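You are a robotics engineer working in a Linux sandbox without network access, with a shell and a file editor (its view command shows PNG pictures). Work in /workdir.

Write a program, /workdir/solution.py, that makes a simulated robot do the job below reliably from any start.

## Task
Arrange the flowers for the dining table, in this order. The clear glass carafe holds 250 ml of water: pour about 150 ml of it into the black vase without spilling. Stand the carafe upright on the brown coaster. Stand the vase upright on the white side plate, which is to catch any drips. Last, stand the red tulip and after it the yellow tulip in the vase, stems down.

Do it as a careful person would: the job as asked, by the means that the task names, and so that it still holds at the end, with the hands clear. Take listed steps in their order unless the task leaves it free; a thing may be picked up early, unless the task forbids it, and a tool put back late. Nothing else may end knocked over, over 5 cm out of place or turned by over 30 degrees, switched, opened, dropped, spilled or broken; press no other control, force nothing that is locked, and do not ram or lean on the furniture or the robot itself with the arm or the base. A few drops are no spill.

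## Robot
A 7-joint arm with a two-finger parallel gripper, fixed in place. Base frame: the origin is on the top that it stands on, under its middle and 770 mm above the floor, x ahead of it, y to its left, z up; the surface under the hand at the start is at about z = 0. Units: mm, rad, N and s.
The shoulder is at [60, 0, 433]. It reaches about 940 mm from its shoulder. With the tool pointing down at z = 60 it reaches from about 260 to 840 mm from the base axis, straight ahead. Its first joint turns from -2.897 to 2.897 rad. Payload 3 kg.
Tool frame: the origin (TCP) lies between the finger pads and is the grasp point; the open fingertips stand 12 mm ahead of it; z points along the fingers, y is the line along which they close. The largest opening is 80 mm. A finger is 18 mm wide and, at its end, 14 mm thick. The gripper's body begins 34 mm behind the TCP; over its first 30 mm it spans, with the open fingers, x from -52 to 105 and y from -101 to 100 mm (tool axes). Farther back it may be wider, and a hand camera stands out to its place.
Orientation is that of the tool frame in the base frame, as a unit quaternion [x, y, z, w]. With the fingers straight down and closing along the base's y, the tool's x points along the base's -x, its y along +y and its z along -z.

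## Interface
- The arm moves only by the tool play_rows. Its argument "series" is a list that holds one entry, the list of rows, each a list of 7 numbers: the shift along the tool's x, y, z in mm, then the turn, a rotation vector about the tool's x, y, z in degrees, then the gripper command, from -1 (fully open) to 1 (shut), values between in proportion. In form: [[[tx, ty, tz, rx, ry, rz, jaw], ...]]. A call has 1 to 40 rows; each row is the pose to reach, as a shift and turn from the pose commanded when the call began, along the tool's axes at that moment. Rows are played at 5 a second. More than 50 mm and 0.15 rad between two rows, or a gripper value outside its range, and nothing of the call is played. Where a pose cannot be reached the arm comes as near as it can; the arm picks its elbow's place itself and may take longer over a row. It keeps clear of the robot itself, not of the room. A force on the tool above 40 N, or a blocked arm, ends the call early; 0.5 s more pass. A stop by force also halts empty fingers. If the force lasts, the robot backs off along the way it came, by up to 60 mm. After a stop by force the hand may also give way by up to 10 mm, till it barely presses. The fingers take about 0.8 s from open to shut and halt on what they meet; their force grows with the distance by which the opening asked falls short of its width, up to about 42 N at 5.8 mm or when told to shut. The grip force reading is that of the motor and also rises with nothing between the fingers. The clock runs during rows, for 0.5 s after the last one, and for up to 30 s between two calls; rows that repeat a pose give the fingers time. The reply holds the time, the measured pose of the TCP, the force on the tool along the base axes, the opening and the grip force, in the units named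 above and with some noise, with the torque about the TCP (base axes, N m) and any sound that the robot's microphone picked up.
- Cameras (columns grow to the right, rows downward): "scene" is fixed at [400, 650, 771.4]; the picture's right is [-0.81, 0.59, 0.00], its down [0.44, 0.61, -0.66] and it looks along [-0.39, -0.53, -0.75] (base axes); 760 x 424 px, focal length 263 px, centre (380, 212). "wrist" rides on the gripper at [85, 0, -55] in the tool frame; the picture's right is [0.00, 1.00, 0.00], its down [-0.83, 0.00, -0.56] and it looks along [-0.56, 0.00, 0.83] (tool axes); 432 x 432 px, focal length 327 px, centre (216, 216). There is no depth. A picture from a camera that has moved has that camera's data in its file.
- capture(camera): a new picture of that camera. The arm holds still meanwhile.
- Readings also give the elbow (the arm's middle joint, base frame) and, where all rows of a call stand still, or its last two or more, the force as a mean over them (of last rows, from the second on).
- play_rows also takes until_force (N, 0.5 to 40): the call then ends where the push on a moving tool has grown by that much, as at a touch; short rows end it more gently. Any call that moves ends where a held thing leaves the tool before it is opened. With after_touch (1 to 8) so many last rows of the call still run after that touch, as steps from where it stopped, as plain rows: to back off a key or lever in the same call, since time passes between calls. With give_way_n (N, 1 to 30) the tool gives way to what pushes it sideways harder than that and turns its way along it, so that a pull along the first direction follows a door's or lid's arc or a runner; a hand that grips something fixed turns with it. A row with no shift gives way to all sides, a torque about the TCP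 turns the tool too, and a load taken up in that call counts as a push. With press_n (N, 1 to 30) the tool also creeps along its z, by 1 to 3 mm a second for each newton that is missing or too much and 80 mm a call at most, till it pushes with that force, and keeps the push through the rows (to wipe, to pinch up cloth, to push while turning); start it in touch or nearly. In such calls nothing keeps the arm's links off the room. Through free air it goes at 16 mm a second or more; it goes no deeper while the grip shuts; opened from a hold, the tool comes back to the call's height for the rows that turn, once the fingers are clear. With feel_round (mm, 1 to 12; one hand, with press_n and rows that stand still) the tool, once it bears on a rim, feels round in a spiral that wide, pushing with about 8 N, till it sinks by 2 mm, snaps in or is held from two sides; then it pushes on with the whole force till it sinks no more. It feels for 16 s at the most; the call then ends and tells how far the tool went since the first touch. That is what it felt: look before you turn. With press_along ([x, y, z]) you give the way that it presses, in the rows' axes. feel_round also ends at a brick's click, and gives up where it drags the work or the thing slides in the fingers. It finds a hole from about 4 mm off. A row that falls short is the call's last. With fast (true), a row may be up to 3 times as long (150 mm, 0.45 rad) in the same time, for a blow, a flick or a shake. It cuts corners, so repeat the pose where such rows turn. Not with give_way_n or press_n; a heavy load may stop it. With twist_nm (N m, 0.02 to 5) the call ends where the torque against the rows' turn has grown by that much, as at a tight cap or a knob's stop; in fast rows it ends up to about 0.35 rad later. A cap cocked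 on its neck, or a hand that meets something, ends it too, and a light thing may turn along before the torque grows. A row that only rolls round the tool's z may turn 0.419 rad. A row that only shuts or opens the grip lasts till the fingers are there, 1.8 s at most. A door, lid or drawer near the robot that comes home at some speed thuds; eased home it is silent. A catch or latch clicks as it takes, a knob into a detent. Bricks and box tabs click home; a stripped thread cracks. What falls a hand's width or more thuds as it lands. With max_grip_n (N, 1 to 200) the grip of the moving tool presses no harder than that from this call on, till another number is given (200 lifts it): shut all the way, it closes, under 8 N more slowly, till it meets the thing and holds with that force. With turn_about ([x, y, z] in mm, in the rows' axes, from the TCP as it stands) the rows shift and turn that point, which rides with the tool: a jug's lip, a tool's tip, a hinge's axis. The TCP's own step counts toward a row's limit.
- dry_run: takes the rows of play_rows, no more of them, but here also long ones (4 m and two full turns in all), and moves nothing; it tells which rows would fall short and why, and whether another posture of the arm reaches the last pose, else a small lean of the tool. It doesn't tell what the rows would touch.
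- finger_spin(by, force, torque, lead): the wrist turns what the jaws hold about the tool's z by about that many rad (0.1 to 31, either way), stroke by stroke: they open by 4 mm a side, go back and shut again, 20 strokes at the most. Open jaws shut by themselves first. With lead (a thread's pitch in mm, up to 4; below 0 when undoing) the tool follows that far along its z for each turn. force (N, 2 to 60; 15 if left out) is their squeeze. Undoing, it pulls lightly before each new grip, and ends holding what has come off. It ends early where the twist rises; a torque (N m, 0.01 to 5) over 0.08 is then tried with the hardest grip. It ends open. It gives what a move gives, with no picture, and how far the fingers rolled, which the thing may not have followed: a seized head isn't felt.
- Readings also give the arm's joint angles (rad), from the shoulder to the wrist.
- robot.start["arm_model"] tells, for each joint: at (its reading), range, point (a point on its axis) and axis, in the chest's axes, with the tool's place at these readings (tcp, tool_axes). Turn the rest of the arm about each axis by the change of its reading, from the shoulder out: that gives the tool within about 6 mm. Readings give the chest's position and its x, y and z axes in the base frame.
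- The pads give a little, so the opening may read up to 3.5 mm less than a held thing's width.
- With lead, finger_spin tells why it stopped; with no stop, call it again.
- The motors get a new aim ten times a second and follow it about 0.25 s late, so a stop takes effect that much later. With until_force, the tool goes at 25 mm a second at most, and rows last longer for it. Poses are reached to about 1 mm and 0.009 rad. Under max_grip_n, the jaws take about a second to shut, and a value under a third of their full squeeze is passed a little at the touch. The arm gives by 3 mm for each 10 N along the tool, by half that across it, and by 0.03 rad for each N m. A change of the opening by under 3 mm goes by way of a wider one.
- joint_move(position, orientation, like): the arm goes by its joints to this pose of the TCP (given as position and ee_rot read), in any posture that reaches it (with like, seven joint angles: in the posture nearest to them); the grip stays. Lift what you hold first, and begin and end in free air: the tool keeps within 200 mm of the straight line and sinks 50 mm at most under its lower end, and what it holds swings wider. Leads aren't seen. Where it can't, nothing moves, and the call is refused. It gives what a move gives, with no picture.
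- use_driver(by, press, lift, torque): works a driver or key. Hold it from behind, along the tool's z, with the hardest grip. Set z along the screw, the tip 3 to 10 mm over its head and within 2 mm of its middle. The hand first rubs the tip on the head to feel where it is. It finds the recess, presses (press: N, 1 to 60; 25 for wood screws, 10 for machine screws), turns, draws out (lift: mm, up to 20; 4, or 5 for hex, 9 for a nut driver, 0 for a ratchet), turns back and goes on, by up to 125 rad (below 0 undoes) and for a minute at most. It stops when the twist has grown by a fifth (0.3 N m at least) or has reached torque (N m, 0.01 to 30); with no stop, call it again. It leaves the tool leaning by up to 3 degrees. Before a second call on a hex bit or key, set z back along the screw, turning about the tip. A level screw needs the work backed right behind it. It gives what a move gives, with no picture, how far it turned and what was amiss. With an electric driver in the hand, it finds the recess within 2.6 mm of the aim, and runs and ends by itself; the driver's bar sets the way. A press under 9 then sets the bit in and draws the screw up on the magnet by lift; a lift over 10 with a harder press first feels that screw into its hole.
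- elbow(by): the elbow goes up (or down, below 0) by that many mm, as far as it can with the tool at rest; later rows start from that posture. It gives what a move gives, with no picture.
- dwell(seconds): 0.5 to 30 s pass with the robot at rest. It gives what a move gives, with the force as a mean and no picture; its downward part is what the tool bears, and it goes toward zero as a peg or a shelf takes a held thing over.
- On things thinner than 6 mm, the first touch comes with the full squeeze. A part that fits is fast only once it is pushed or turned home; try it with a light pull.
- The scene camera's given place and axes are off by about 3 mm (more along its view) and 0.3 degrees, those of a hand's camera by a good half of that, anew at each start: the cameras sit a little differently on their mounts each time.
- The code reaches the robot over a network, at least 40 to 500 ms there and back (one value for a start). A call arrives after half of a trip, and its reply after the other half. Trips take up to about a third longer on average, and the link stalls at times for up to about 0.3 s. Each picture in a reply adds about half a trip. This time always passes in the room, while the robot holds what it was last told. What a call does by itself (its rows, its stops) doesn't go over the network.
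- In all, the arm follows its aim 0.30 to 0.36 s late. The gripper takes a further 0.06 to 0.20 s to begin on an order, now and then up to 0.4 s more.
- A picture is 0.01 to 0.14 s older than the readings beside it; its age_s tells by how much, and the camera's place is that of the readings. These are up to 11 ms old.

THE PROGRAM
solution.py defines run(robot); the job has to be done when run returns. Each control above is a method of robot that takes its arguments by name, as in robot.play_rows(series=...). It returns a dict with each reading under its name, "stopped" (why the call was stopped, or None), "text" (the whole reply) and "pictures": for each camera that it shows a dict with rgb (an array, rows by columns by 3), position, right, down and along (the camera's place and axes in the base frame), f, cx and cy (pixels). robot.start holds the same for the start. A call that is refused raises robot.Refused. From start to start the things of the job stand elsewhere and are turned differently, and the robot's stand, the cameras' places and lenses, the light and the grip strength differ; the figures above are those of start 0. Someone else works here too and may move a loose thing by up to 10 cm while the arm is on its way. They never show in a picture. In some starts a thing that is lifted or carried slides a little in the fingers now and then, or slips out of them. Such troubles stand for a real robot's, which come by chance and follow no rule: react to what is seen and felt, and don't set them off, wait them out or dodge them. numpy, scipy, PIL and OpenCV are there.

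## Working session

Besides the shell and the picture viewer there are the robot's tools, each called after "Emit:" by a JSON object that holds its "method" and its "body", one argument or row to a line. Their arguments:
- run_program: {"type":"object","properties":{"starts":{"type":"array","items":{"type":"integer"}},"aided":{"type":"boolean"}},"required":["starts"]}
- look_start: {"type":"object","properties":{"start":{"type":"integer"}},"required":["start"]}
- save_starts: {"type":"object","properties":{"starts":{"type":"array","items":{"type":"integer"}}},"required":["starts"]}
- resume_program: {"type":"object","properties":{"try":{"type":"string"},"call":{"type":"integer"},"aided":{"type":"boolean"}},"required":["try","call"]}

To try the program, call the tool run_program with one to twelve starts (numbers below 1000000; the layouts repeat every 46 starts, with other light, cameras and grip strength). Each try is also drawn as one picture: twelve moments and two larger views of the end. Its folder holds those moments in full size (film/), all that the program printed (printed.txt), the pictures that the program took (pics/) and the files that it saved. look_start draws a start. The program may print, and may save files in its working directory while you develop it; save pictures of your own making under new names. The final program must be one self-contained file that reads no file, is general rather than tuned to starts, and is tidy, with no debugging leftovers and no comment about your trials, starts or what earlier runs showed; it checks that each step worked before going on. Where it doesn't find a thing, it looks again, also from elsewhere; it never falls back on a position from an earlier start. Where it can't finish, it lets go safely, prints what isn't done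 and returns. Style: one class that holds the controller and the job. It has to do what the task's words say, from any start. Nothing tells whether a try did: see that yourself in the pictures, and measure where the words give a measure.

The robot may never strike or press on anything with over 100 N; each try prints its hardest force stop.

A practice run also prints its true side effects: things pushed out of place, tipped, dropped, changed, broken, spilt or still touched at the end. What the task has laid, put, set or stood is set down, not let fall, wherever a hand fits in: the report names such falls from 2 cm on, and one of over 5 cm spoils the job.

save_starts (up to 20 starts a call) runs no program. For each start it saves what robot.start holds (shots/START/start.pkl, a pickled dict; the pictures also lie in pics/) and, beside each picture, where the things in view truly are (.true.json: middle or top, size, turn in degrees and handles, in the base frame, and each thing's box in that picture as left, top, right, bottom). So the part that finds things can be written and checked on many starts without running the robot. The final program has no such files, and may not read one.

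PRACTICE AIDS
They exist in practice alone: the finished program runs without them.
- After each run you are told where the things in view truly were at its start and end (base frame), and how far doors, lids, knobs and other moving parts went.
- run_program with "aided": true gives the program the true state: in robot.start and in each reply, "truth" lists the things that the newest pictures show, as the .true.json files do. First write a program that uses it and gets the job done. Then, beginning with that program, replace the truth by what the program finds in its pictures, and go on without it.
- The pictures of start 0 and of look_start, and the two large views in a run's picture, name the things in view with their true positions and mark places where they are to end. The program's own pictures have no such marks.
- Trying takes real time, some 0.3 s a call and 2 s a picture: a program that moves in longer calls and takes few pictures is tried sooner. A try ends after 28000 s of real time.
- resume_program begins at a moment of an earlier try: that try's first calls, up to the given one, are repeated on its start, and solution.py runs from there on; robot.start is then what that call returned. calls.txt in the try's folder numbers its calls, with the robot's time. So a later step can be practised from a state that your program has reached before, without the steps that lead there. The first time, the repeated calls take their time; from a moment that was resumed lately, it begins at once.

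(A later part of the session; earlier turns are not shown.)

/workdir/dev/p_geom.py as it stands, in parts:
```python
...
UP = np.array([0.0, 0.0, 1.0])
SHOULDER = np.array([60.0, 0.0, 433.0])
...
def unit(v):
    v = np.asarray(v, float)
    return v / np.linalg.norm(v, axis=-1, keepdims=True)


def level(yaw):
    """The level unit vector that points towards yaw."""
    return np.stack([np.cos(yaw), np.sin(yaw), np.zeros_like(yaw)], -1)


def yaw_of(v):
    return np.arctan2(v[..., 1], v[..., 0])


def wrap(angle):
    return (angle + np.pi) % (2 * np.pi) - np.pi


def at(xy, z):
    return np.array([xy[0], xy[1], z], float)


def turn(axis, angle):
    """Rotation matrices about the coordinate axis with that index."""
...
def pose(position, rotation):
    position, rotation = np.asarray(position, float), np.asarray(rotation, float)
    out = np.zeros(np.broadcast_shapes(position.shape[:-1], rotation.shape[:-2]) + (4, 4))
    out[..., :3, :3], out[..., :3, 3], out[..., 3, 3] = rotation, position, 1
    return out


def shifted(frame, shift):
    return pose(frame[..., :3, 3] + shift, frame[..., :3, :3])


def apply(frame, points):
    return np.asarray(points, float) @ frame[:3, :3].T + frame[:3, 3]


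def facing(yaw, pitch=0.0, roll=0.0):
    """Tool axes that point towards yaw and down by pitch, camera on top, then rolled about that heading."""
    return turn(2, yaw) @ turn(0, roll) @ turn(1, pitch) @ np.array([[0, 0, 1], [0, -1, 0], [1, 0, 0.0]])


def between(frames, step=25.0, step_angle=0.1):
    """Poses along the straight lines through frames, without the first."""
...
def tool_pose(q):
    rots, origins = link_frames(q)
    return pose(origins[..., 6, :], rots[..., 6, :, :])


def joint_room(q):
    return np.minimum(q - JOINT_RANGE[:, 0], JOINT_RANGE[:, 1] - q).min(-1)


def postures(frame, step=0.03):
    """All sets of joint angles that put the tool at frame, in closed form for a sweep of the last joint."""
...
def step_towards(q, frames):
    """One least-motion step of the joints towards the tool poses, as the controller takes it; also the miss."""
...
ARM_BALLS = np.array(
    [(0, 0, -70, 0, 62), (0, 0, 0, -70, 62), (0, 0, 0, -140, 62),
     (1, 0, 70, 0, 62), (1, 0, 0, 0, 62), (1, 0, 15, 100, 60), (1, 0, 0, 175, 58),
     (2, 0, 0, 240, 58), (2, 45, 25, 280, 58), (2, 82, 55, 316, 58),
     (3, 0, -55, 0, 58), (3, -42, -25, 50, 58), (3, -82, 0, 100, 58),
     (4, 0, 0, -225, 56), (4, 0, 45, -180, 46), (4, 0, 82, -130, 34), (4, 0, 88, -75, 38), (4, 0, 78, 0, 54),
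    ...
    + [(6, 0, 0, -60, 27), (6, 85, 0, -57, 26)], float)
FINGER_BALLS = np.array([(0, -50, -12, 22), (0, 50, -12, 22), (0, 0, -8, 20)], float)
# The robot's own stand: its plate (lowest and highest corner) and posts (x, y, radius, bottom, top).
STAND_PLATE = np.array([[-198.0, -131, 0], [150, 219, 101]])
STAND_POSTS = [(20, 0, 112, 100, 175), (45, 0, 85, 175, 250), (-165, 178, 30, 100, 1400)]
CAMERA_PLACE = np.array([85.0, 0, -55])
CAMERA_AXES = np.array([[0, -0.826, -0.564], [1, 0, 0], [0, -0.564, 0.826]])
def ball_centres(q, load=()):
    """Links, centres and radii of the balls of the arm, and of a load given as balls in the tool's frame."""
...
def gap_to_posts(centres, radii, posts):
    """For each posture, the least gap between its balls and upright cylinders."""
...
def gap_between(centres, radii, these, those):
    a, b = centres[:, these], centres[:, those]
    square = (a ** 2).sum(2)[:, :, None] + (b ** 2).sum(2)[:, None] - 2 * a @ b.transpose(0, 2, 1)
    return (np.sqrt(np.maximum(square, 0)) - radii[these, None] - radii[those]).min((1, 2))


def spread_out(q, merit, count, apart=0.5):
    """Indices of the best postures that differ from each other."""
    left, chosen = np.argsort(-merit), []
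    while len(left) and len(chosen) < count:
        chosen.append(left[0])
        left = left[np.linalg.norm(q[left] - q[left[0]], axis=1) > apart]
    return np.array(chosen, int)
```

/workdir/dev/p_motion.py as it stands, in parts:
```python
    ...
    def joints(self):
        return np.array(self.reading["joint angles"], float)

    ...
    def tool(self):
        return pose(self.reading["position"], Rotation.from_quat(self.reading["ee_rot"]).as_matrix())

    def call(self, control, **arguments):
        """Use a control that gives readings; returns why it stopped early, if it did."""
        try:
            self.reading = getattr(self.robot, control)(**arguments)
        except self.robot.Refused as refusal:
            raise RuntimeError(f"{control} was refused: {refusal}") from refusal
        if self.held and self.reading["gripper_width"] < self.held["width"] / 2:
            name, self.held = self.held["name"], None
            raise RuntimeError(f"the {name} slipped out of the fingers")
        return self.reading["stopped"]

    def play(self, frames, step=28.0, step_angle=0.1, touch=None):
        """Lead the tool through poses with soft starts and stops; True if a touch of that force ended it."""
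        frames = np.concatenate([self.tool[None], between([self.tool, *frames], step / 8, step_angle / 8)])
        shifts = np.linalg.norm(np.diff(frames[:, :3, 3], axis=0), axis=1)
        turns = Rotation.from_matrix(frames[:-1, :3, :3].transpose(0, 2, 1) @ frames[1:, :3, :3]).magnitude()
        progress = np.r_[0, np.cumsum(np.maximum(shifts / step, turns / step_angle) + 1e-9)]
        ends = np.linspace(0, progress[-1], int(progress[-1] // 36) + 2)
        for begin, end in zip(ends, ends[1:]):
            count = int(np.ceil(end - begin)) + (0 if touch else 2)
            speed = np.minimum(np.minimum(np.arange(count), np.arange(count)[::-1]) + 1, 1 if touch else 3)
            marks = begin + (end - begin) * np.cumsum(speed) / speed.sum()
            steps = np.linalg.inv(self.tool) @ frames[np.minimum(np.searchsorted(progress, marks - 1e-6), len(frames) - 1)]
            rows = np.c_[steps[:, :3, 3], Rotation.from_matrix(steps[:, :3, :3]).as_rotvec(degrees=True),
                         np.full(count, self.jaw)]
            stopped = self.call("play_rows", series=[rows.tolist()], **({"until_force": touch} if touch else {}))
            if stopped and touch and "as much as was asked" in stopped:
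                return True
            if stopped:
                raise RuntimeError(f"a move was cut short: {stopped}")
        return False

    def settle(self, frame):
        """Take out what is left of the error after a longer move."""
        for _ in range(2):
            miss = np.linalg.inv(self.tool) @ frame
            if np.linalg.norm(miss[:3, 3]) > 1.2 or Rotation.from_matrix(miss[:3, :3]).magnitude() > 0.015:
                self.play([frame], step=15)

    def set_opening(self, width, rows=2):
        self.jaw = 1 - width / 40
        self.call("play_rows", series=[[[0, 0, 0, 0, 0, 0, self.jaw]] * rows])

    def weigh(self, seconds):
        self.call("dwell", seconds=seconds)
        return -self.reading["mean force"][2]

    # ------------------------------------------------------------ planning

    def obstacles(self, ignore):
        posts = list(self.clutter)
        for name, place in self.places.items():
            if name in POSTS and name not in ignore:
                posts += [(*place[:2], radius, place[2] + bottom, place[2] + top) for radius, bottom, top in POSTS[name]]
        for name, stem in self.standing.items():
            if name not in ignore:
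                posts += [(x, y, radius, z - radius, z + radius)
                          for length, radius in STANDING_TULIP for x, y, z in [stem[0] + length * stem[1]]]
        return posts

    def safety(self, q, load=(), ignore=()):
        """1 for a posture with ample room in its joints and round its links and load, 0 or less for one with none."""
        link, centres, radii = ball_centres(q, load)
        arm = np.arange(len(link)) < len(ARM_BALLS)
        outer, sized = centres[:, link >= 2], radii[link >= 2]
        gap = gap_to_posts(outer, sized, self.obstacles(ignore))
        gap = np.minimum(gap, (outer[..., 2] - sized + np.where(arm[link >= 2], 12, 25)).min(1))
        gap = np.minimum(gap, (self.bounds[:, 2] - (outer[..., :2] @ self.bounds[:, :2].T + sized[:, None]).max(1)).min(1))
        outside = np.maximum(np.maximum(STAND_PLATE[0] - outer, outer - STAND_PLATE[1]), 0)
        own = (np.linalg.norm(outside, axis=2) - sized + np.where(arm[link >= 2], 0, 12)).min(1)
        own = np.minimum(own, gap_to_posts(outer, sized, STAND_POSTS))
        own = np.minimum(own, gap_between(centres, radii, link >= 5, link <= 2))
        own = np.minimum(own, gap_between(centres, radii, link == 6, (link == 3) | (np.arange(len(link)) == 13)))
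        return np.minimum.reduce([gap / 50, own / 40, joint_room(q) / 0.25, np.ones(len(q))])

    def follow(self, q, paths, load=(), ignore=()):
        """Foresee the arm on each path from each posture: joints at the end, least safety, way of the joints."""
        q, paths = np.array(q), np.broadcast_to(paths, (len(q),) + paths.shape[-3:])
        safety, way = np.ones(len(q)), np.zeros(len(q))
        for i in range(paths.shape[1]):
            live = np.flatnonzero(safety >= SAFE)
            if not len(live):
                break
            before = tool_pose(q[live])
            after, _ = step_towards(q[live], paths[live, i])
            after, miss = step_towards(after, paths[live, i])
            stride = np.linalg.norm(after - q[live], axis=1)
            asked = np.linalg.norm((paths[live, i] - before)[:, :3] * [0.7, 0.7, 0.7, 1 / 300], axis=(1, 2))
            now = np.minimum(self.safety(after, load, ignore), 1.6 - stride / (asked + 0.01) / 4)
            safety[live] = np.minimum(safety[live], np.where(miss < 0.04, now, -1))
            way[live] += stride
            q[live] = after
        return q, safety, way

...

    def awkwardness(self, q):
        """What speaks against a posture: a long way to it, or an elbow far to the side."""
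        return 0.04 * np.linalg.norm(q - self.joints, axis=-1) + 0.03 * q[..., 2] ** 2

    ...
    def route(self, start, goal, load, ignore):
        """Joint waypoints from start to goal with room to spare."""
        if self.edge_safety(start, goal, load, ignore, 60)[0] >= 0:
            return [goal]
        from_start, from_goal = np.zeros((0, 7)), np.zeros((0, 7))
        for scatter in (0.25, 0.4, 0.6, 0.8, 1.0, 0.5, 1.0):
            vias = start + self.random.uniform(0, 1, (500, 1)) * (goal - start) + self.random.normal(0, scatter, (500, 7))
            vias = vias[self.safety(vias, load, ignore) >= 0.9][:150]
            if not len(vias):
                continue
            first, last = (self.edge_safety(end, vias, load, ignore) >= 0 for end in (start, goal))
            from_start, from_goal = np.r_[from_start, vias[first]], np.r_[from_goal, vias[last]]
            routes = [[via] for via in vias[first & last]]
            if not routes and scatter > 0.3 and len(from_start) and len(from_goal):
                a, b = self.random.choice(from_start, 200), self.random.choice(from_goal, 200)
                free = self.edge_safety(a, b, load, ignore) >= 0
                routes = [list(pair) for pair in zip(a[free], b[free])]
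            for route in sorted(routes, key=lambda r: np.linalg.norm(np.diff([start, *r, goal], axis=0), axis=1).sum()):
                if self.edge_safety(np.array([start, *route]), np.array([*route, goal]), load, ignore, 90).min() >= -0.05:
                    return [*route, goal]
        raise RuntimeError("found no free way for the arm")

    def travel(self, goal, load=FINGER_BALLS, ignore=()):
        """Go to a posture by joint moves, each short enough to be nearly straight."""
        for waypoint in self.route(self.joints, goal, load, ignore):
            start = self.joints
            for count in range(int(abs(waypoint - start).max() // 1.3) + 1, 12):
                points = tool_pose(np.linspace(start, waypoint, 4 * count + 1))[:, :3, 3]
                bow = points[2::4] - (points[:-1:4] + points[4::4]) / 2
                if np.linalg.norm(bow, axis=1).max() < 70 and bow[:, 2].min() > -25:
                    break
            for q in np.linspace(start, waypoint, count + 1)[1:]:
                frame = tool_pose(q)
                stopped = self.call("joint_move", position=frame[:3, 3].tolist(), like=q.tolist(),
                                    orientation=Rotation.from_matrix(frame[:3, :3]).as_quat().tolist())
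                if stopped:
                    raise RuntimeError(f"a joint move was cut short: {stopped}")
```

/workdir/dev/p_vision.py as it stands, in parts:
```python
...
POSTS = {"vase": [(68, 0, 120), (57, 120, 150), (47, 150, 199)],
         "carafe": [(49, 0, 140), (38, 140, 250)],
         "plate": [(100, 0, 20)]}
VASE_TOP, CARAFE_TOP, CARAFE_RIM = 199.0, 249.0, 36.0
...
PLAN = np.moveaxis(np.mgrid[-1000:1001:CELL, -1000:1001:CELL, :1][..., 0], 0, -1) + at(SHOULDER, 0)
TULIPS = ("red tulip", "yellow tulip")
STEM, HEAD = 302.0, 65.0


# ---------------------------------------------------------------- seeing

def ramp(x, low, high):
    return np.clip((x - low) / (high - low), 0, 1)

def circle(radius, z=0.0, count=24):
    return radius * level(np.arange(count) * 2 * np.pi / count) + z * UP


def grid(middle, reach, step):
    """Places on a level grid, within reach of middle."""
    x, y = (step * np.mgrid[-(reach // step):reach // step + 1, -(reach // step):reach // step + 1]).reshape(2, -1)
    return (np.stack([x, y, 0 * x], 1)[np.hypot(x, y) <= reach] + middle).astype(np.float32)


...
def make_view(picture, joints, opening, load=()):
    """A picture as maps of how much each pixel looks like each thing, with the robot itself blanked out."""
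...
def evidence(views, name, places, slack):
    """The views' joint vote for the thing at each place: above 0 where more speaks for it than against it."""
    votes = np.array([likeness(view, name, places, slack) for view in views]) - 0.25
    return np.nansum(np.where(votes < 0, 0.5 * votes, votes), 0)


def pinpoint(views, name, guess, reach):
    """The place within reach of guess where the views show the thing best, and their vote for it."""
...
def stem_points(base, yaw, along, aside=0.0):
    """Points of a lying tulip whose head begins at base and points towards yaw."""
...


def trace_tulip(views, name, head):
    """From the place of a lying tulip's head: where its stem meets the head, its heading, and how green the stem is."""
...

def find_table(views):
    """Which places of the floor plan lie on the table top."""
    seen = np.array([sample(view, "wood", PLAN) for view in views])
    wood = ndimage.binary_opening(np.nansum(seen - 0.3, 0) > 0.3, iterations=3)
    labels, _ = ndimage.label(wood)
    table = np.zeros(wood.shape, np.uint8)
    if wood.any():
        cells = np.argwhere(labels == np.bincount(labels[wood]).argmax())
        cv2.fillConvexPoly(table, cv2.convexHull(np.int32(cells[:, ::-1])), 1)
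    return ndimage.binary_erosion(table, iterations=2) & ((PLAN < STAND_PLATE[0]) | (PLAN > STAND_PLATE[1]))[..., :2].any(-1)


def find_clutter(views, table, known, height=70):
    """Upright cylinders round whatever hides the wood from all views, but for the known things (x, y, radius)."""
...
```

```bash
cd /workdir && cat > dev/p_ways.py <<'EOF'

# ---------------------------------------------------------------- grips and ways

# A thing's frame has its origin at its foot and z along its axis; a hold is the tool's pose in that frame.
NECK, PINCH, STEM_GRIP = 195.0, 187.0, STEM - 16
OPENING = {"carafe": 80, "vase": 40, "red tulip": 25, "yellow tulip": 25}
GRIPPED_WIDTH = {"carafe": (46, 63), "vase": (3, 15), "red tulip": (2, 11), "yellow tulip": (2, 11)}
CENTRE_OF_MASS = {"carafe": 85.0, "vase": 76.0}
BODIES = {"carafe": [(*p, 20) for p in circle(30, 19, 6)] + [(0, 0, 60, 50), (0, 0, 110, 49), (0, 0, 160, 38), (0, 0, 222, 42)],
          "vase": [(*p, 22) for p in circle(34, 21, 6)] + [(0, 0, 82, 68), (0, 0, 165, 52)]}
BODIES.update({name: [(0, 0, z, 45) for z in range(0, 340, 55)] for name in TULIPS})
VASE_FLOOR, BASE_TOP = 8.0, 6.0
# Kinds of carry: height of the foot, outward bulge of the arc, and what speaks against it.
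CARRIES = [(42, 0, 0.0), (42, 130, 0.04), (42, -130, 0.04), (140, 0, 0.15), (140, 130, 0.19), (255, 0, 0.25), (255, 130, 0.29)]
SAFE = 0.2
POUR_ML, NEWTON_PER_ML = 150.0, 0.00981


def inverse(frame):
    return np.linalg.inv(frame)


def upright(place, yaw):
    return pose(place, turn(2, yaw))


def holds(name):
    """The ways to hold a thing, each with what speaks against it."""
    if name == "carafe":
        return [(pose([-2, 0, NECK], facing(0)), 0.0)]
    if name == "vase":
        return [(pose([-40, 0, PINCH], facing(0, np.pi / 2 - 0.25) @ turn(2, flip) @ turn(1, pitch)), 0.3 * abs(pitch))
                for flip in (np.pi / 2, -np.pi / 2) for pitch in (0, 0.4, -0.4)]
    return [(pose([0, 0, STEM_GRIP], facing(0, -rise)), 0.6 * abs(rise - 0.1)) for rise in (0.05, 0.25, 0.42, 0.6, -0.2, -0.4)]


def load_of(name, hold):
    """The balls of a held thing in the tool's frame."""
    balls = np.array(BODIES[name], float)
    return np.c_[apply(inverse(hold), balls[:, :3]), balls[:, 3]]


def lying(base, yaw):
    """The frame of a tulip on the table; its x axis points down."""
    end, top = stem_points(base, yaw, [-STEM, 0])
    along, left = unit(top - end), level(yaw + np.pi / 2)
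    return pose(end, np.stack([np.cross(-left, along), -left, along], 1))


def approach(name, grasp):
    """The tool's poses on the way in: where it looks from, where it lines up, where it grips."""
    ahead = grasp[:3, 2]
    if name == "carafe":
        return [shifted(grasp, 120 * UP - 120 * ahead), shifted(grasp, -85 * ahead), grasp]
    if name == "vase":
        return [shifted(grasp, 50 * UP - 40 * ahead), shifted(grasp, -40 * ahead), grasp]
    grasp = shifted(grasp, max(0, 14.5 + 9 * abs(grasp[2, 0]) - grasp[2, 3]) * UP)
    return [shifted(grasp, 30 * grasp[:3, 0] + 50 * UP - 110 * ahead), shifted(grasp, -45 * ahead), grasp]


def withdrawal(name, tool):
    """The tool's poses on the way out, after it has let go."""
    ahead = tool[:3, 2]
    if name == "vase":
        return [tool, shifted(tool, -40 * ahead), shifted(tool, 60 * UP - 40 * ahead)]
    return [tool, shifted(tool, -80 * ahead), shifted(tool, 50 * UP - 105 * ahead)]


def swing(start, goal, height, bulge):
    """Upright poses from start to goal: to a height, round the robot in an arc, and straight to the goal's height."""
    ends = np.array([start[:3, 3], goal[:3, 3]]) - at(SHOULDER, 0)
    (first, last), radius, yaw = yaw_of(ends), np.hypot(ends[:, 0], ends[:, 1]), yaw_of(start[:3, 0])
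    spin = last - first + wrap(yaw_of(goal[:3, 0]) - yaw - last + first)
    arc = np.hypot(abs(last - first) * (radius.mean() + bulge / 2), np.ptp(radius) + 2 * abs(bulge))
    marks = np.cumsum(np.r_[0, np.ceil([abs(height - ends[0, 2]) / 35 + 0.01, max(arc / 35, abs(spin) / 0.13) + 0.01,
                                        abs(height - ends[1, 2]) / 35 + 0.01])])
    steps = np.arange(1, marks[-1] + 1)
    share, z = np.interp(steps, marks, [0, 0, 1, 1]), np.interp(steps, marks, [ends[0, 2], height, height, ends[1, 2]])
    out = radius[0] + share * (radius[1] - radius[0]) + bulge * np.sin(np.pi * share)
    return upright(at(SHOULDER, 0) + out[:, None] * level(first + share * (last - first)) + z[:, None] * UP, yaw + share * spin)


def pouring(vase, yaw, side, degrees):
    """The carafe's poses as it tips sideways: beside the vase at first, with its lip over the mouth before it flows."""
    rot = turn(2, yaw) @ turn(0, side * np.radians(degrees))
    away = np.interp(degrees, [50, 78, 86, 110], [170, 106, 72, 54])[..., None]
    neck = vase + (VASE_TOP + 89) * UP - away * side * level(yaw - np.pi / 2) - 10 * level(yaw)
    return pose(neck - NECK * rot[..., 2], rot)


def insertion(vase, yaw, foot, lean):
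    """A tulip's poses: over the vase, well inside it, and leaning away from the hand just over its floor."""
    over = upright(vase + 0.6 * foot, yaw)
    return [shifted(over, (VASE_TOP + 30) * UP), shifted(over, 125 * UP),
            pose(vase + foot + (VASE_FLOOR + 12) * UP, turn(2, yaw) @ turn(1, lean))]


def clear_of_stand(place, radius):
    """The nearest place at which a thing of that radius has room beside the robot's stand."""
    nearest = at(np.clip(place, STAND_PLATE[0], STAND_PLATE[1]), place[2])
    return nearest + unit(place - nearest + 1e-6 * level(yaw_of(place))) * max(np.linalg.norm(place - nearest), radius + 5)
EOF
python3 - <<'EOF'
s=open('/workdir/dev/p_motion.py').read()
a=s.index('    # ------------------------------------------------------------ planning');b=s.index('    def awkwardness')
new='''    # ------------------------------------------------------------ planning

    def posts(self, name):
        """Upright cylinders (x, y, radius, bottom, top) round a thing where it is now."""
        place = self.places[name]
        if name in self.standing:
            mouth = self.places["vase"] + 0.35 * (place - self.places["vase"]) * [1, 1, 0] + VASE_TOP * UP
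            return [(x, y, radius, z - 20, z + 20) for share, radius in ((0.2, 25), (0.5, 25), (0.8, 20), (1.1, 22))
                    for x, y, z in [mouth + share * (place - mouth)]]
        if name in TULIPS:
            return [(x, y, 42, 0, top) for along, top in ((35, 36), (-45, 22), (-125, 16))
                    for x, y, _ in stem_points(place, self.headings[name], [along])]
        return [(*place[:2], radius, place[2] + bottom, place[2] + top) for radius, bottom, top in POSTS.get(name, [])]

    def room(self, load=FINGER_BALLS, gone=(), near=()):
        """What a move has to mind: the load, the obstacles, and those that only the hand may come close to."""
        names = [name for name in self.places if name not in gone]
        return (load, self.clutter + [post for name in names if name not in near for post in self.posts(name)],
                [post for name in names if name in near for post in self.posts(name)])

    def safety(self, q, room):
        """1 for a posture with ample room in its joints and round its links and load, 0 or less for one with none."""
        load, posts, near_posts = room
        link, centres, radii = ball_centres(q, load)
        is_load = (np.arange(len(link)) >= len(ARM_BALLS))[link >= 2]
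        outer, sized, arm = centres[:, link >= 2], radii[link >= 2], (link >= 2) & (link < 6)
        gap = np.minimum(gap_to_posts(outer, sized, posts), gap_to_posts(centres[:, arm], radii[arm], near_posts))
        gap = np.minimum(gap, (outer[..., 2] - sized + np.where(is_load, 40, 12)).min(1))
        gap = np.minimum(gap, (self.bounds[:, 2] - (outer[..., :2] @ self.bounds[:, :2].T + sized[:, None]).max(1)).min(1))
        outside = np.maximum(np.maximum(STAND_PLATE[0] - outer, outer - STAND_PLATE[1]), 0)
        own = (np.linalg.norm(outside, axis=2) - sized + 12 * is_load).min(1)
        own = np.minimum(own, gap_to_posts(outer, sized, STAND_POSTS))
        own = np.minimum(own, gap_between(centres, radii, link >= 5, link <= 2))
        own = np.minimum(own, gap_between(centres, radii, link == 6, (link == 3) | (np.arange(len(link)) == ELBOW_END)))
        return np.minimum.reduce([gap / 50, own / 40, joint_room(q) / 0.25, np.ones(len(q))])

    def follow(self, q, ways, room):
        """Foresee the arm on each way from its posture: joints at the end, least safety, travel of the joints."""
        q, lengths = np.array(q), np.array([len(way) for way in ways])
        frames, firsts = np.concatenate(ways), np.cumsum(lengths) - lengths
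        safety, travel = np.ones(len(q)), np.zeros(len(q))
        for i in range(lengths.max()):
            live = np.flatnonzero((safety >= SAFE) & (i < lengths))
            if not len(live):
                break
            goals = frames[firsts[live] + i]
            after, miss = step_towards(step_towards(q[live], goals)[0], goals)
            stride = np.linalg.norm(after - q[live], axis=1)
            asked = np.linalg.norm((goals - tool_pose(q[live]))[:, :3] * [0.7, 0.7, 0.7, 1 / 300], axis=(1, 2))
            now = np.minimum(self.safety(after, room), 1.6 - stride / (asked + 0.01) / 4)
            safety[live] = np.minimum(safety[live], np.where(miss < 0.04, now, -1))
            travel[live] += stride
            q[live] = after
        return q, safety, travel

    def begin(self, choices, room, each=4):
        """Plans that begin with safe postures at one of the choices (label, pose, cost), best first."""
        plans = []
        for label, frame, cost in choices:
            q = postures(frame)
            q = q[joint_room(q) >= 0.25 * SAFE]
            safety = self.safety(q, room) if len(q) else np.zeros(0)
            q, costs = q[safety >= SAFE], (cost + (1 - safety) ** 2 + self.awkwardness(q))[safety >= SAFE]
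            plans += [Plan(q[i], q[i], costs[i], [label], []) for i in spread_out(q, -costs, each)]
        return sorted(plans, key=lambda plan: plan.cost)

    def extend(self, plans, choices, room, keep=24):
        """Continue each plan along each of its choices (label, way, cost); the best that stay safe, best first."""
        pairs = [(plan, *choice) for plan in plans for choice in choices(plan)]
        if not pairs:
            return []
        plans, labels, ways, costs = zip(*pairs)
        q, safety, travel = self.follow([plan.end for plan in plans], ways, room)
        costs = np.array([plan.cost for plan in plans]) + costs + (1 - safety) ** 2 + 0.03 * travel
        safe = np.flatnonzero(safety >= SAFE)
        return [Plan(plans[i].start, q[i], costs[i], plans[i].labels + [labels[i]], plans[i].ways + [ways[i]])
                for i in safe[spread_out(q[safe], -costs[safe], keep, 0.35)]]

    def from_here(self):
        return [Plan(self.joints, self.joints, 0.0, [], [])]

'''
s=s[:a]+new+s[b:]
s=s.replace('load=FINGER_BALLS, ignore=()):\n        """Go to a posture by joint moves, each short enough to be nearly straight."""','room):\n        """Go to a posture by joint moves, each short enough to be nearly straight."""').replace('load, ignore','room')
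s=s.replace('''            name, self.held = self.held["name"], None
            raise RuntimeError(f"the {name} slipped out of the fingers")''','''            name = self.held["name"]
            self.note_release()
            raise RuntimeError(f"the {name} slipped out of the fingers")''').replace('np.linalg.inv(','inverse(')
open('/workdir/dev/p_motion.py','w').write(s)
s=open('/workdir/dev/p_geom.py').read()
s=s.replace('FINGER_BALLS = ','ELBOW_END = 13\nFINGER_BALLS = ')
open('/workdir/dev/p_geom.py','w').write(s)
s=open('/workdir/dev/p_vision.py').read()
s=s.replace('def find_table','''def find_head(views, name, places):
    """The middle of a tulip's head among those places, and the views' vote for it."""
    votes = evidence(views, name, places - 18 * UP, 8)
    weights = np.maximum(votes - votes.max() + 0.1, 0)
    return weights @ places / weights.sum(), votes.max()


def find_table''')
open('/workdir/dev/p_vision.py','w').write(s)
EOF
cat > dev/head.py <<'EOF'
"""Pour water from a carafe into a vase, stand both on their mats, and put two tulips in the vase.

Lengths are in mm, angles in rad and forces in N, in the robot's base frame unless a name says otherwise.
"""
from collections import namedtuple

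import cv2
import numpy as np
from scipy import ndimage
from scipy.spatial.transform import Rotation

# A foreseen course of the arm: its joints at both ends, its cost, and a label and the tool's poses for each stage.
Plan = namedtuple("Plan", "start end cost labels ways")
EOF
cat > dev/p_init.py <<'EOF'


class FlowerArranger:
    """The controller and the job."""

    def __init__(self, robot):
        self.robot, self.reading = robot, robot.start
        self.jaw = -1.0
        self.held = None        # name, hold and width of what is in the fingers
        self.places = {}        # foot of a round thing, base of a lying tulip's head, middle of a standing one's
        self.headings = {}      # of the lying tulips
        self.standing = []      # the tulips in the vase
        self.covered = []       # the mats that something stands on
        self.votes = {}         # for each thing, how much speaks for each place on the table
        self.table, self.clutter = None, []
        self.bounds = np.array([[1.0, 0, 2000]])
        self.full_weight, self.poured = None, 0.0
        self.random = np.random.default_rng(0)

EOF
cat > dev/p_job.py <<'EOF'

    # ------------------------------------------------------------ looking

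    def look(self, camera):
        picture = self.robot.capture(camera=camera)["pictures"][camera]
        load = load_of(self.held["name"], self.held["hold"]) if self.held else ()
        return make_view(picture, self.joints, self.reading["gripper_width"], load)

    def survey(self, names, attempt=0):
        """Sweep the hand's camera over the table from high up, and take the likeliest place for each of names."""
        views, side = [], 1 if self.joints[0] > 0 else -1
        for i, azimuth in enumerate(side * np.linspace(1.4, -1.4, 5) * (1, 1.35, 0.75)[attempt % 3]):
            self.travel(np.array([azimuth, -0.15 + 0.2 * (attempt % 3), 0, 1.45 - 0.15 * (attempt % 3), 0, 2.22, 0]), self.room())
            views += [self.look(camera) for camera in (("wrist",) if i % 4 else ("wrist", "scene"))]
        self.table = find_table(views)
        if not self.table.any():
            raise RuntimeError("found no table")
        for name in names:
            self.votes[name] = evidence(views, name, PLAN[self.table], 8)
            self.places.pop(name, None)
            if self.guess(name):
                self.locate(views, name, 15)
        known = [(*self.places[name][:2], radius) for name, radius in FOOTPRINTS.items() if name in self.places]
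        self.clutter = find_clutter(views, self.table, known)
        outward, corners = circle(1, count=16)[:, :2], np.array([SHOULDER, *self.places.values()])[:, :2]
        self.bounds = np.c_[outward, (corners @ outward.T).max(0) + 430]

    def guess(self, name):
        """Take the place that the last survey favours for a thing, never the same one twice; False if there is none."""
        places, votes = PLAN[self.table], self.votes.get(name, np.zeros(1))
        if votes.max() < 0.15:
            return False
        self.places[name] = places[votes.argmax()]
        self.headings.setdefault(name, 0.0)
        votes[np.linalg.norm(places - self.places[name], axis=1) < 70] = 0
        return True

    def sighting(self, views, name, reach):
        """Where the views show a thing within reach of its last place: place, heading and their vote."""
        place = self.places[name]
        if name not in TULIPS:
            found, vote = pinpoint(views, name, place, reach)
            return found, 0.0, vote
        head, vote = find_head(views, name, grid(at(place, 18), reach + 40, 4))
        base, heading, green = trace_tulip(views, name, head)
        return base, heading, min(vote, green - 0.2)

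    def locate(self, views, name, reach=130):
        """Update a thing's place from the views; False if they don't show it."""
        place, heading, vote = self.sighting(views, name, reach)
        if vote > 0.25:
            self.places[name], self.headings[name] = place, heading
        return vote > 0.25

    def look_at(self, target, distance, attempt=0):
        """A view of target from above; later attempts look from other sides."""
        choices = []
        for lean in (0.1, 0.35, 0.6, 0.85):
            for side in np.arange(4) * np.pi / 2:
                for spin in np.arange(4) * np.pi / 2:
                    axes = turn(2, yaw_of(target - SHOULDER) + side) @ turn(1, np.pi - lean) @ turn(2, spin)
                    frame = pose(target - distance * axes[:, 2], axes) @ inverse(pose(CAMERA_PLACE, CAMERA_AXES))
                    cost = 0.25 * lean if not attempt else abs(lean - 0.35) + 0.3 * abs(wrap(side - attempt * np.pi / 2))
                    choices.append((None, frame, cost))
        self.go_to_best(self.begin(choices, self.room(), 2), self.room(), "a place to look from")
        return self.look("wrist")

    def find(self, name):
        """Make sure of a thing's place from close by. If it isn't there, look from elsewhere, and then all over."""
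        height, distance = CLOSE_LOOKS[name]
        for attempt in range(3):
            if attempt or name not in self.places:
                self.survey([name], attempt)
            for candidate in range(2):
                if name not in self.places or (candidate and not self.guess(name)):
                    break
                for side in range(2):
                    target = self.places[name] + height * UP
                    if self.locate([self.look_at(target, distance + 110 * side, side * (attempt + 1))], name, 130 + 70 * side):
                        if np.linalg.norm((self.places[name] - target)[:2]) > 70:
                            self.locate([self.look_at(self.places[name] + height * UP, distance)], name)
                        return
        self.places.pop(name, None)
        raise RuntimeError(f"didn't find the {name}")

    def watch(self):
        """Check through the scene camera whether things are still where they were; the names of those that aren't."""
        views, moved = [self.look("scene")], []
        for name, place in list(self.places.items()):
            if name in self.covered + self.standing:
                continue
            middle = place + 35 * level(self.headings[name]) if name in TULIPS else place
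            here = evidence(views, name, grid(middle, 14, 4), 8).max()
            if here < 0.2:
                found, heading, vote = self.sighting(views, name, 125)
                if vote > max(here, 0) + 0.3 and np.linalg.norm(found - place) > 18:
                    print(f"the {name} has been moved")
                    self.places[name], self.headings[name] = found, heading
                    moved.append(name)
        return moved

    def find_in_vase(self, names):
        """Update the heads of the tulips that stand in the vase, and the vase's place; the names of those seen there."""
        for attempt in range(3):
            views = [self.look_at(self.places["vase"] + 260 * UP, 400, attempt), self.look("scene")]
            heads = grid(np.zeros(3), 135, 4)
            heads[:, 2] = VASE_FLOOR + np.sqrt((STEM + HEAD / 2) ** 2 - 1.7 * (heads ** 2).sum(1))
            found = {name: find_head(views, name, self.places["vase"] + heads) for name in names}
            seen = [name for name in names if found[name][1] > 0.4]
            self.places.update({name: found[name][0] for name in seen})
            if len(seen) == len(names):
                break
        self.locate(views[:1], "vase", 15)
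        return seen

    # ------------------------------------------------------------ picking up and setting down

    def go_to_best(self, plans, room, what):
        """Travel to the beginning of the best plan that there is a way to."""
        for plan in plans[:4]:
            route = self.route(self.joints, plan.start, room)
            if route:
                self.travel(plan.start, room, route)
                return plan
        raise RuntimeError(f"the arm can't reach {what}")

    def frame_of(self, name, yaw):
        return lying(self.places[name], self.headings[name]) if name in TULIPS else upright(self.places[name], yaw)

    def plan_pick(self, name):
        """Plans for reaching a thing and lifting it; their first label is the turn of its frame and the hold."""
        yaws = [0.0] if name in TULIPS else np.arange(0, 2 * np.pi, np.pi / (12 if name == "carafe" else 6))
        choices = [((yaw, hold), approach(name, self.frame_of(name, yaw) @ hold)[0], cost)
                   for yaw in yaws for hold, cost in holds(name)]

        def way_in(plan):
            yaw, hold = plan.labels[0]
            frames = approach(name, self.frame_of(name, yaw) @ hold)
            return [(None, between(frames + [shifted(frames[-1], (130 if name in TULIPS else 25) * UP)]), 0)]

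        fingers = [(0, side * (OPENING[name] / 2 + 8), -14, 18) for side in (1, -1)]
        plans = self.begin(choices, self.room(), 8 if name in TULIPS else 4)
        return self.extend(plans, way_in, self.room(fingers, near=(name, *TULIPS) if name in TULIPS else (name,)))

    def pick_up(self, name, onward):
        """Grip a thing in a way that suits what onward makes of the plans, and lift it a little."""
        for _ in range(4):
            plan = self.go_to_best(onward(self.plan_pick(name)), self.room(), f"the {name}")
            (yaw, hold), planned = plan.labels[0], self.frame_of(name, 0)
            self.set_opening(OPENING[name])
            others = set(self.watch()) - {name}
            if not self.locate([self.look("wrist")], name):
                self.find(name)
                continue
            change = abs(self.frame_of(name, 0) - planned)
            if not others and change[:3, 3].max() < 20 and change[:3, :3].max() < 0.15 and self.reach_in(name, yaw, hold):
                break
        else:
            raise RuntimeError(f"the {name} didn't stay where it was seen")
        self.set_opening(0, 3)
        width, (least, most) = self.reading["gripper_width"], GRIPPED_WIDTH[name]
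        if not least < width < most:
            self.withdraw(name)
            raise RuntimeError(f"the fingers closed to {width:.0f} mm, not on the {name}")
        self.held = {"name": name, "hold": hold, "width": width, "from": self.frame_of(name, yaw)}
        del self.places[name]
        self.play([shifted(self.tool, (130 if name in TULIPS else 25) * UP)], step=12)
        if name not in TULIPS:
            self.balance()

    def reach_in(self, name, yaw, hold):
        """Bring the open fingers round a thing; False, with the hand back out, if it has moved meanwhile."""
        outside, lined_up, grasp = approach(name, self.frame_of(name, yaw) @ hold)
        self.play([lined_up], step=18)
        self.settle(lined_up)
        if name == "carafe":
            found, _, vote = self.sighting([self.look("wrist")], name, 12)
        if self.play([grasp], step=4, touch=2.5):
            self.play([lined_up, outside], step=12)
            return False
        return True

    def balance(self):
        """Find from the torque how the held thing hangs, correct the hold, and bring the thing upright."""
        name, forces, moments = self.held["name"], [], []
        for _ in range(6):
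            forces.append(self.weigh(0.5))
            moments.append(self.reading["moment"])
        weight, moment = np.mean(forces), np.mean(moments, 0)
        if weight < 3:
            raise RuntimeError(f"the {name} doesn't hang in the fingers")
        thing = self.tool @ inverse(self.held["hold"])
        expected = apply(thing, CENTRE_OF_MASS[name] * UP) - self.tool[:3, 3]
        offset = 1000 * np.array([moment[1], -moment[0]]) / weight
        felt = at(offset, -np.sqrt(max(expected @ expected - offset @ offset, 1)))
        twist = Rotation.from_rotvec(self.tool[:3, :3].T @ np.cross(unit(felt), unit(expected)))
        self.held["hold"] = self.held["hold"] @ pose(np.zeros(3), twist.as_matrix())
        thing = self.tool @ inverse(self.held["hold"])
        self.settle(upright(thing[:3, 3], yaw_of(thing[:3, 0])) @ self.held["hold"])

    def lower(self, frame, force):
        """Lower the held thing till it meets something, slowly near frame; how far above frame that was."""
        if not self.play([shifted(frame, 10 * UP)], step=5, touch=force):
            if not self.play([shifted(frame, -25 * UP)], step=1.6, touch=force):
                raise RuntimeError(f"the {self.held['name']} met nothing to stand on")
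        return self.tool[2, 3] - frame[2, 3]

    def hand_over_weight(self):
        for _ in range(8):
            bearing = self.weigh(0.7)
            if bearing < 1:
                return
            self.play([shifted(self.tool, -np.clip(0.3 * bearing, 0.8, 2.5) * UP)], step=2)
        raise RuntimeError(f"the {self.held['name']} doesn't come to rest")

    def note_release(self):
        """The held thing is now taken to be where the fingers had it, or on the table below."""
        name, thing = self.held["name"], self.tool @ inverse(self.held["hold"])
        self.places[name] = at(apply(thing, (STEM if name in TULIPS else 0) * UP), 0)
        self.held = None

    def withdraw(self, name):
        self.set_opening(OPENING[name] + (15 if name in TULIPS else 0), 3)
        self.play(withdrawal(name, self.tool), step=14)

    def carries(self, hold_of, goals, most_turn):
        """Choices for extend: each kind of carry to each of the goals (label, pose of the thing)."""
        def choices(plan):
            hold = hold_of(plan)
            start = tool_pose(plan.end) @ inverse(hold)
            for label, goal in goals:
                ends = np.array([start, goal])
                if abs(wrap(np.diff(yaw_of(ends[:, :3, 0]) - yaw_of(ends[:, :3, 3] - SHOULDER))[0])) < most_turn:
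                    yield from ((label, swing(start, goal, height, bulge) @ hold, cost) for height, bulge, cost in CARRIES)
        return choices

    def hold_in(self, plan):
        return self.held["hold"] if self.held else plan.labels[0][1]

    def spot_on(self, name, mat):
        return clear_of_stand(at(self.places[mat], BASE_TOP), POSTS[name][0][0])

    def plan_setting(self, plans, name, mat):
        """Continue plans by carrying a thing to just over a mat, lowering it and drawing the hand back."""
        spot, best = self.spot_on(name, mat), []
        goals = [(yaw, upright(spot + 30 * UP, yaw)) for yaw in np.arange(0, 2 * np.pi, np.pi / 8)]

        def way_out(plan):
            over = tool_pose(plan.end)
            return [(None, between([over] + withdrawal(name, shifted(over, -30 * UP))), 0)]

        for hold in {self.hold_in(plan).tobytes(): self.hold_in(plan) for plan in plans}.values():
            room = self.room(load_of(name, hold), gone=[name], near=[mat])
            best += self.extend([plan for plan in plans if np.array_equal(self.hold_in(plan), hold)],
                                self.carries(self.hold_in, goals, 2.3), room)
        return self.extend(best, way_out, self.room(gone=[name]))

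    def carry(self, planner, what):
        """Take the first stage of the best plan from here, anew as long as things turn out to have been moved."""
        self.watch()
        for _ in range(4):
            plans = planner(self.from_here())
            if not plans:
                raise RuntimeError(f"the arm can't carry the {self.held['name']} to {what}")
            self.play(plans[0].ways[0], step=22, step_angle=0.09)
            if not self.watch():
                return plans[0]
        raise RuntimeError("things don't stay where they were seen")

    def stand_on(self, name, mat):
        """Carry the held thing to a mat, set it down, and see that it stands there."""
        plan = self.carry(lambda plans: self.plan_setting(plans, name, mat), f"the {mat}")
        self.balance()
        spot = self.spot_on(name, mat)
        goal = upright(spot, plan.labels[0]) @ self.held["hold"]
        self.settle(shifted(goal, 30 * UP))
        if self.lower(goal, 3) > 20:
            raise RuntimeError(f"the {name} met something over the {mat}")
        self.hand_over_weight()
        self.note_release()
        self.places[name] = spot
        self.covered.append(mat)
        self.withdraw(name)
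        self.find(name)
        if np.linalg.norm(self.places[name] - spot) > 18:
            self.covered.remove(mat)
            raise RuntimeError(f"the {name} stands off the middle of the {mat}")

    # ------------------------------------------------------------ the job

    def plan_pour(self, plans):
        """Continue plans by carrying the carafe to the vase, tipping it, and standing it on the coaster."""
        if not plans:
            return []
        vase, hold = self.places["vase"], self.hold_in(plans[0])
        load, tilts = load_of("carafe", hold), np.r_[7:101:7, 100:-1:-10].astype(float)
        tipping = self.room(load, gone=["carafe"], near=["vase"])
        goals = [((yaw, side), pouring(vase, yaw, side, 0.0)) for yaw in np.arange(0, 2 * np.pi, np.pi / 8) for side in (1, -1)
                 if self.begin([(None, pouring(vase, yaw, side, 100.0) @ hold, 0)], tipping, 1)]
        plans = self.extend(plans, self.carries(self.hold_in, goals, 2.3), self.room(load, gone=["carafe"]), 150)
        plans = self.extend(plans, lambda plan: [(None, pouring(vase, *plan.labels[-1], tilts) @ hold, 0)], tipping, 16)
        return self.plan_setting(plans, "carafe", "coaster")

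    def pour(self):
        """Tip the held carafe over the vase in small steps until it has lost the weight of the water asked for."""
        yaw, side = self.carry(self.plan_pour, "the vase").labels[0]
        self.balance()

        def tip_to(degrees, pace):
            self.play(pouring(self.places["vase"], yaw, side, np.array(degrees, float)) @ self.held["hold"], 15, pace)

        def tilt():
            return np.degrees(np.arccos((self.tool @ inverse(self.held["hold"]))[2, 2]))

        def weigh_out(seconds):
            self.poured = (self.full_weight - self.weigh(seconds)) / NEWTON_PER_ML

        tip_to(np.r_[0:80:6], 0.07)
        if self.full_weight is None:
            self.full_weight = self.weigh(20)
        tip_to([82, 86], 0.03)
        while self.poured < POUR_ML - 8 and tilt() < 108:
            tip_to([tilt() + np.clip((POUR_ML - self.poured) / 55, 0.3, 2)], 0.01)
            self.weigh(3)
            weigh_out(3 if self.poured < 90 else 8)
            print("tilt", tilt(), self.poured)
        tip_to([86, 82, 78], 0.05)
        weigh_out(20)
        tip_to(np.r_[72:-1:-6], 0.07)
        print(f"poured {self.poured:.0f} ml")
        if self.poured < POUR_ML - 20:
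            raise RuntimeError("too little water has run out")

    def water_vase(self):
        if not self.held:
            for name in ("carafe", "coaster", "vase"):
                self.find(name)
            self.pick_up("carafe", self.plan_pour)
        self.pour()

    def move_to_mat(self, name, mat):
        if not self.held:
            self.find(mat)
            self.pick_up(name, lambda plans: self.plan_setting(plans, name, mat))
        self.stand_on(name, mat)

    def plan_insertion(self, name, hold):
        """Plans for standing a held tulip in the vase, clear of one that is there already; labelled with its poses."""
        vase, choices = self.places["vase"], []
        for yaw in np.arange(0, 2 * np.pi, np.pi / 12):
            foot, lean, cost = -14 * level(yaw), 0.2, 0
            for other in self.standing:
                taken = yaw_of(self.places[other] - vase)
                apart = wrap(yaw - taken)
                foot, lean = 15 * level(taken + np.copysign(np.pi / 2, apart)) - 8 * level(taken), 0.08
                cost = 0.25 * abs(abs(apart) - 0.9)
            frames = np.array(insertion(vase, yaw, foot, lean))
            choices.append((frames, frames[0] @ hold, cost))

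        def way(plan):
            frames = list(plan.labels[0] @ hold)
            return [(None, between(frames + withdrawal(name, shifted(frames[-1], -12 * UP))), 0)]

        room = self.room([(0, 0, -8, 22)], gone=[name])
        return self.extend(self.begin(choices, room), way, room)

    def put_in_vase(self, name):
        if not self.held:
            if not self.standing:
                self.locate([self.look("wrist")], "vase", 15)

            def with_insertion(plans):
                costs = {}
                for plan in plans:
                    hold = plan.labels[0][1]
                    if hold.tobytes() not in costs:
                        costs[hold.tobytes()] = min([p.cost for p in self.plan_insertion(name, hold)], default=np.inf)
                plans = [plan._replace(cost=plan.cost + costs[plan.labels[0][1].tobytes()]) for plan in plans]
                return sorted([plan for plan in plans if np.isfinite(plan.cost)], key=lambda plan: plan.cost)

            self.pick_up(name, with_insertion)
        self.look("wrist")
        hold = self.held["hold"]
        plan = self.go_to_best(self.plan_insertion(name, hold), self.room(load_of(name, hold)), "over the vase")
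        over, inside, leaning = plan.labels[0] @ hold
        self.settle(over)
        self.look("wrist")
        self.watch()
        if self.play([inside, leaning], step=5, step_angle=0.03, touch=2.5) or abs(self.lower(shifted(leaning, -12 * UP), 2)) > 15:
            self.play([inside, over] if self.tool[2, 3] < inside[2, 3] else [over], step=12)
            raise RuntimeError(f"the {name} didn't reach the floor of the vase")
        self.look("scene")
        self.note_release()
        self.places[name] = apply(plan.labels[0][-1], (STEM + HEAD / 2) * UP) + 30 * leaning[:3, 2]
        self.standing.append(name)
        self.withdraw(name)
        missing = set(self.standing) - set(self.find_in_vase(self.standing))
        for other in missing:
            self.standing.remove(other)
            del self.places[other]
        if missing:
            raise RuntimeError(f"the {' and the '.join(missing)} can't be seen in the vase")

    def run(self):
        steps = [("find the things", lambda: self.survey(THINGS)),
                 (f"pour {POUR_ML:.0f} ml of water into the vase", self.water_vase),
                 ("stand the carafe on the coaster", lambda: self.move_to_mat("carafe", "coaster")),
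                 ("stand the vase on the plate", lambda: self.move_to_mat("vase", "plate"))]
        steps += [(f"stand the {name} in the vase", lambda name=name: self.put_in_vase(name)) for name in TULIPS]
        for index, (words, step) in enumerate(steps):
            for _ in range(3):
                try:
                    step()
                    break
                except RuntimeError as trouble:
                    print(f"trying to {words}: {trouble}")
            else:
                print("not done: " + "; ".join(words for words, _ in steps[index:]))
                return
        print("all done")


def run(robot):
    FlowerArranger(robot).run()
EOF
python3 - <<'EOF'
s=open('/workdir/dev/p_motion.py').read()
s=s.replace('''        raise RuntimeError("found no free way for the arm")

    def travel(self, goal, room):
        """Go to a posture by joint moves, each short enough to be nearly straight."""
        for waypoint in self.route(self.joints, goal, room):''','''        return []

    def travel(self, goal, room, route=None):
        """Go to a posture by joint moves, each short enough to be nearly straight."""
        route = route or self.route(self.joints, goal, room)
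        if not route:
            raise RuntimeError("found no free way for the arm")
        for waypoint in route:''').replace('"""Joint waypoints from start to goal with room to spare."""','"""Joint waypoints from start to goal with room to spare; none if no way is found."""')
open('/workdir/dev/p_motion.py','w').write(s)
s=open('/workdir/dev/p_vision.py').read()
s=s.replace('''STEM, HEAD = 302.0, 65.0
''','''STEM, HEAD = 302.0, 65.0
THINGS = ("vase", "plate", "coaster", "carafe") + TULIPS
# How much of the table a thing hides from the cameras, and the height and distance of a close look at it.
FOOTPRINTS = {"vase": 110, "plate": 115, "carafe": 70, "coaster": 60}
CLOSE_LOOKS = {"vase": (150, 320), "plate": (10, 430), "coaster": (6, 400), "carafe": (230, 280),
               "red tulip": (10, 400), "yellow tulip": (10, 400)}
''')
open('/workdir/dev/p_vision.py','w').write(s)
EOF
cat > dev/build.py <<'EOF'
import sys
parts=['head','p_geom','p_vision','p_ways','p_init','p_motion','p_job']
src=''.join(open(f'/workdir/dev/{p}.py').read() for p in parts)
open('/workdir/dev/full.py','w').write(src)
if len(sys.argv)>1:
    if sys.argv[1]!='final':
        for extra in sys.argv[1:]: src+='\n'+open(f'/workdir/dev/{extra}.py').read()
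    open('/workdir/solution.py','w').write(src)
EOF
python3 dev/build.py && python3 -c "
import sys;sys.path.insert(0,'dev');import full" && python3 -c "
import json,glob
for s in (4,12):
  for f in glob.glob(f'shots/{s}/pics/*.true.json'):print(f,[t['name'] for t in (lambda j: j if isinstance(j,list) else j.get('things',j))(json.load(open(f)))])"
```

```text
shots/4/pics/000_wrist.true.json ['carafe', 'vase', 'coaster', 'side plate', 'tulip', 'tulip']
shots/4/pics/000_scene.true.json ['carafe', 'vase', 'coaster', 'side plate', 'tulip', 'tulip']
shots/12/pics/000_wrist.true.json ['carafe', 'vase', 'coaster', 'tulip', 'vase', 'tulip']
shots/12/pics/000_scene.true.json ['carafe', 'vase', 'coaster', 'tulip', 'vase', 'tulip']
```

```bash
cd /workdir && sed -i "s/000_{f}.true.json'))\]/000_{f}.true.json'))['things']]/" dev/fake.py && timeout 550 python3 dev/fake.py 0 1 2 3 2>&1 | tail -20
```

```text
 0    4s sim 215s calls 49 pics 20 cara 0.28 h42 h173 h190 h42 vase 1.50 h255 | trying to stand the red tulip in the vase: the arm can't reach the red tulip | not done: stand the red tulip in the vase; stand the yellow tulip in the vase
 1    4s sim 206s calls 48 pics 20 cara 0.25 h42 h173 h190 vase 0.12 h42 | trying to stand the red tulip in the vase: the arm can't reach the red tulip | not done: stand the red tulip in the vase; stand the yellow tulip in the vase
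 2    5s sim 215s calls 49 pics 20 cara 0.55 h173 h190 h255 vase 0.16 h42 | trying to stand the red tulip in the vase: the arm can't reach the red tulip | not done: stand the red tulip in the vase; stand the yellow tulip in the vase
 3    5s sim 205s calls 47 pics 20 cara 0.26 h173 h190 h42 vase 0.13 h42 | trying to stand the red tulip in the vase: the arm can't reach the red tulip | not done: stand the red tulip in the vase; stand the yellow tulip in the vase
```

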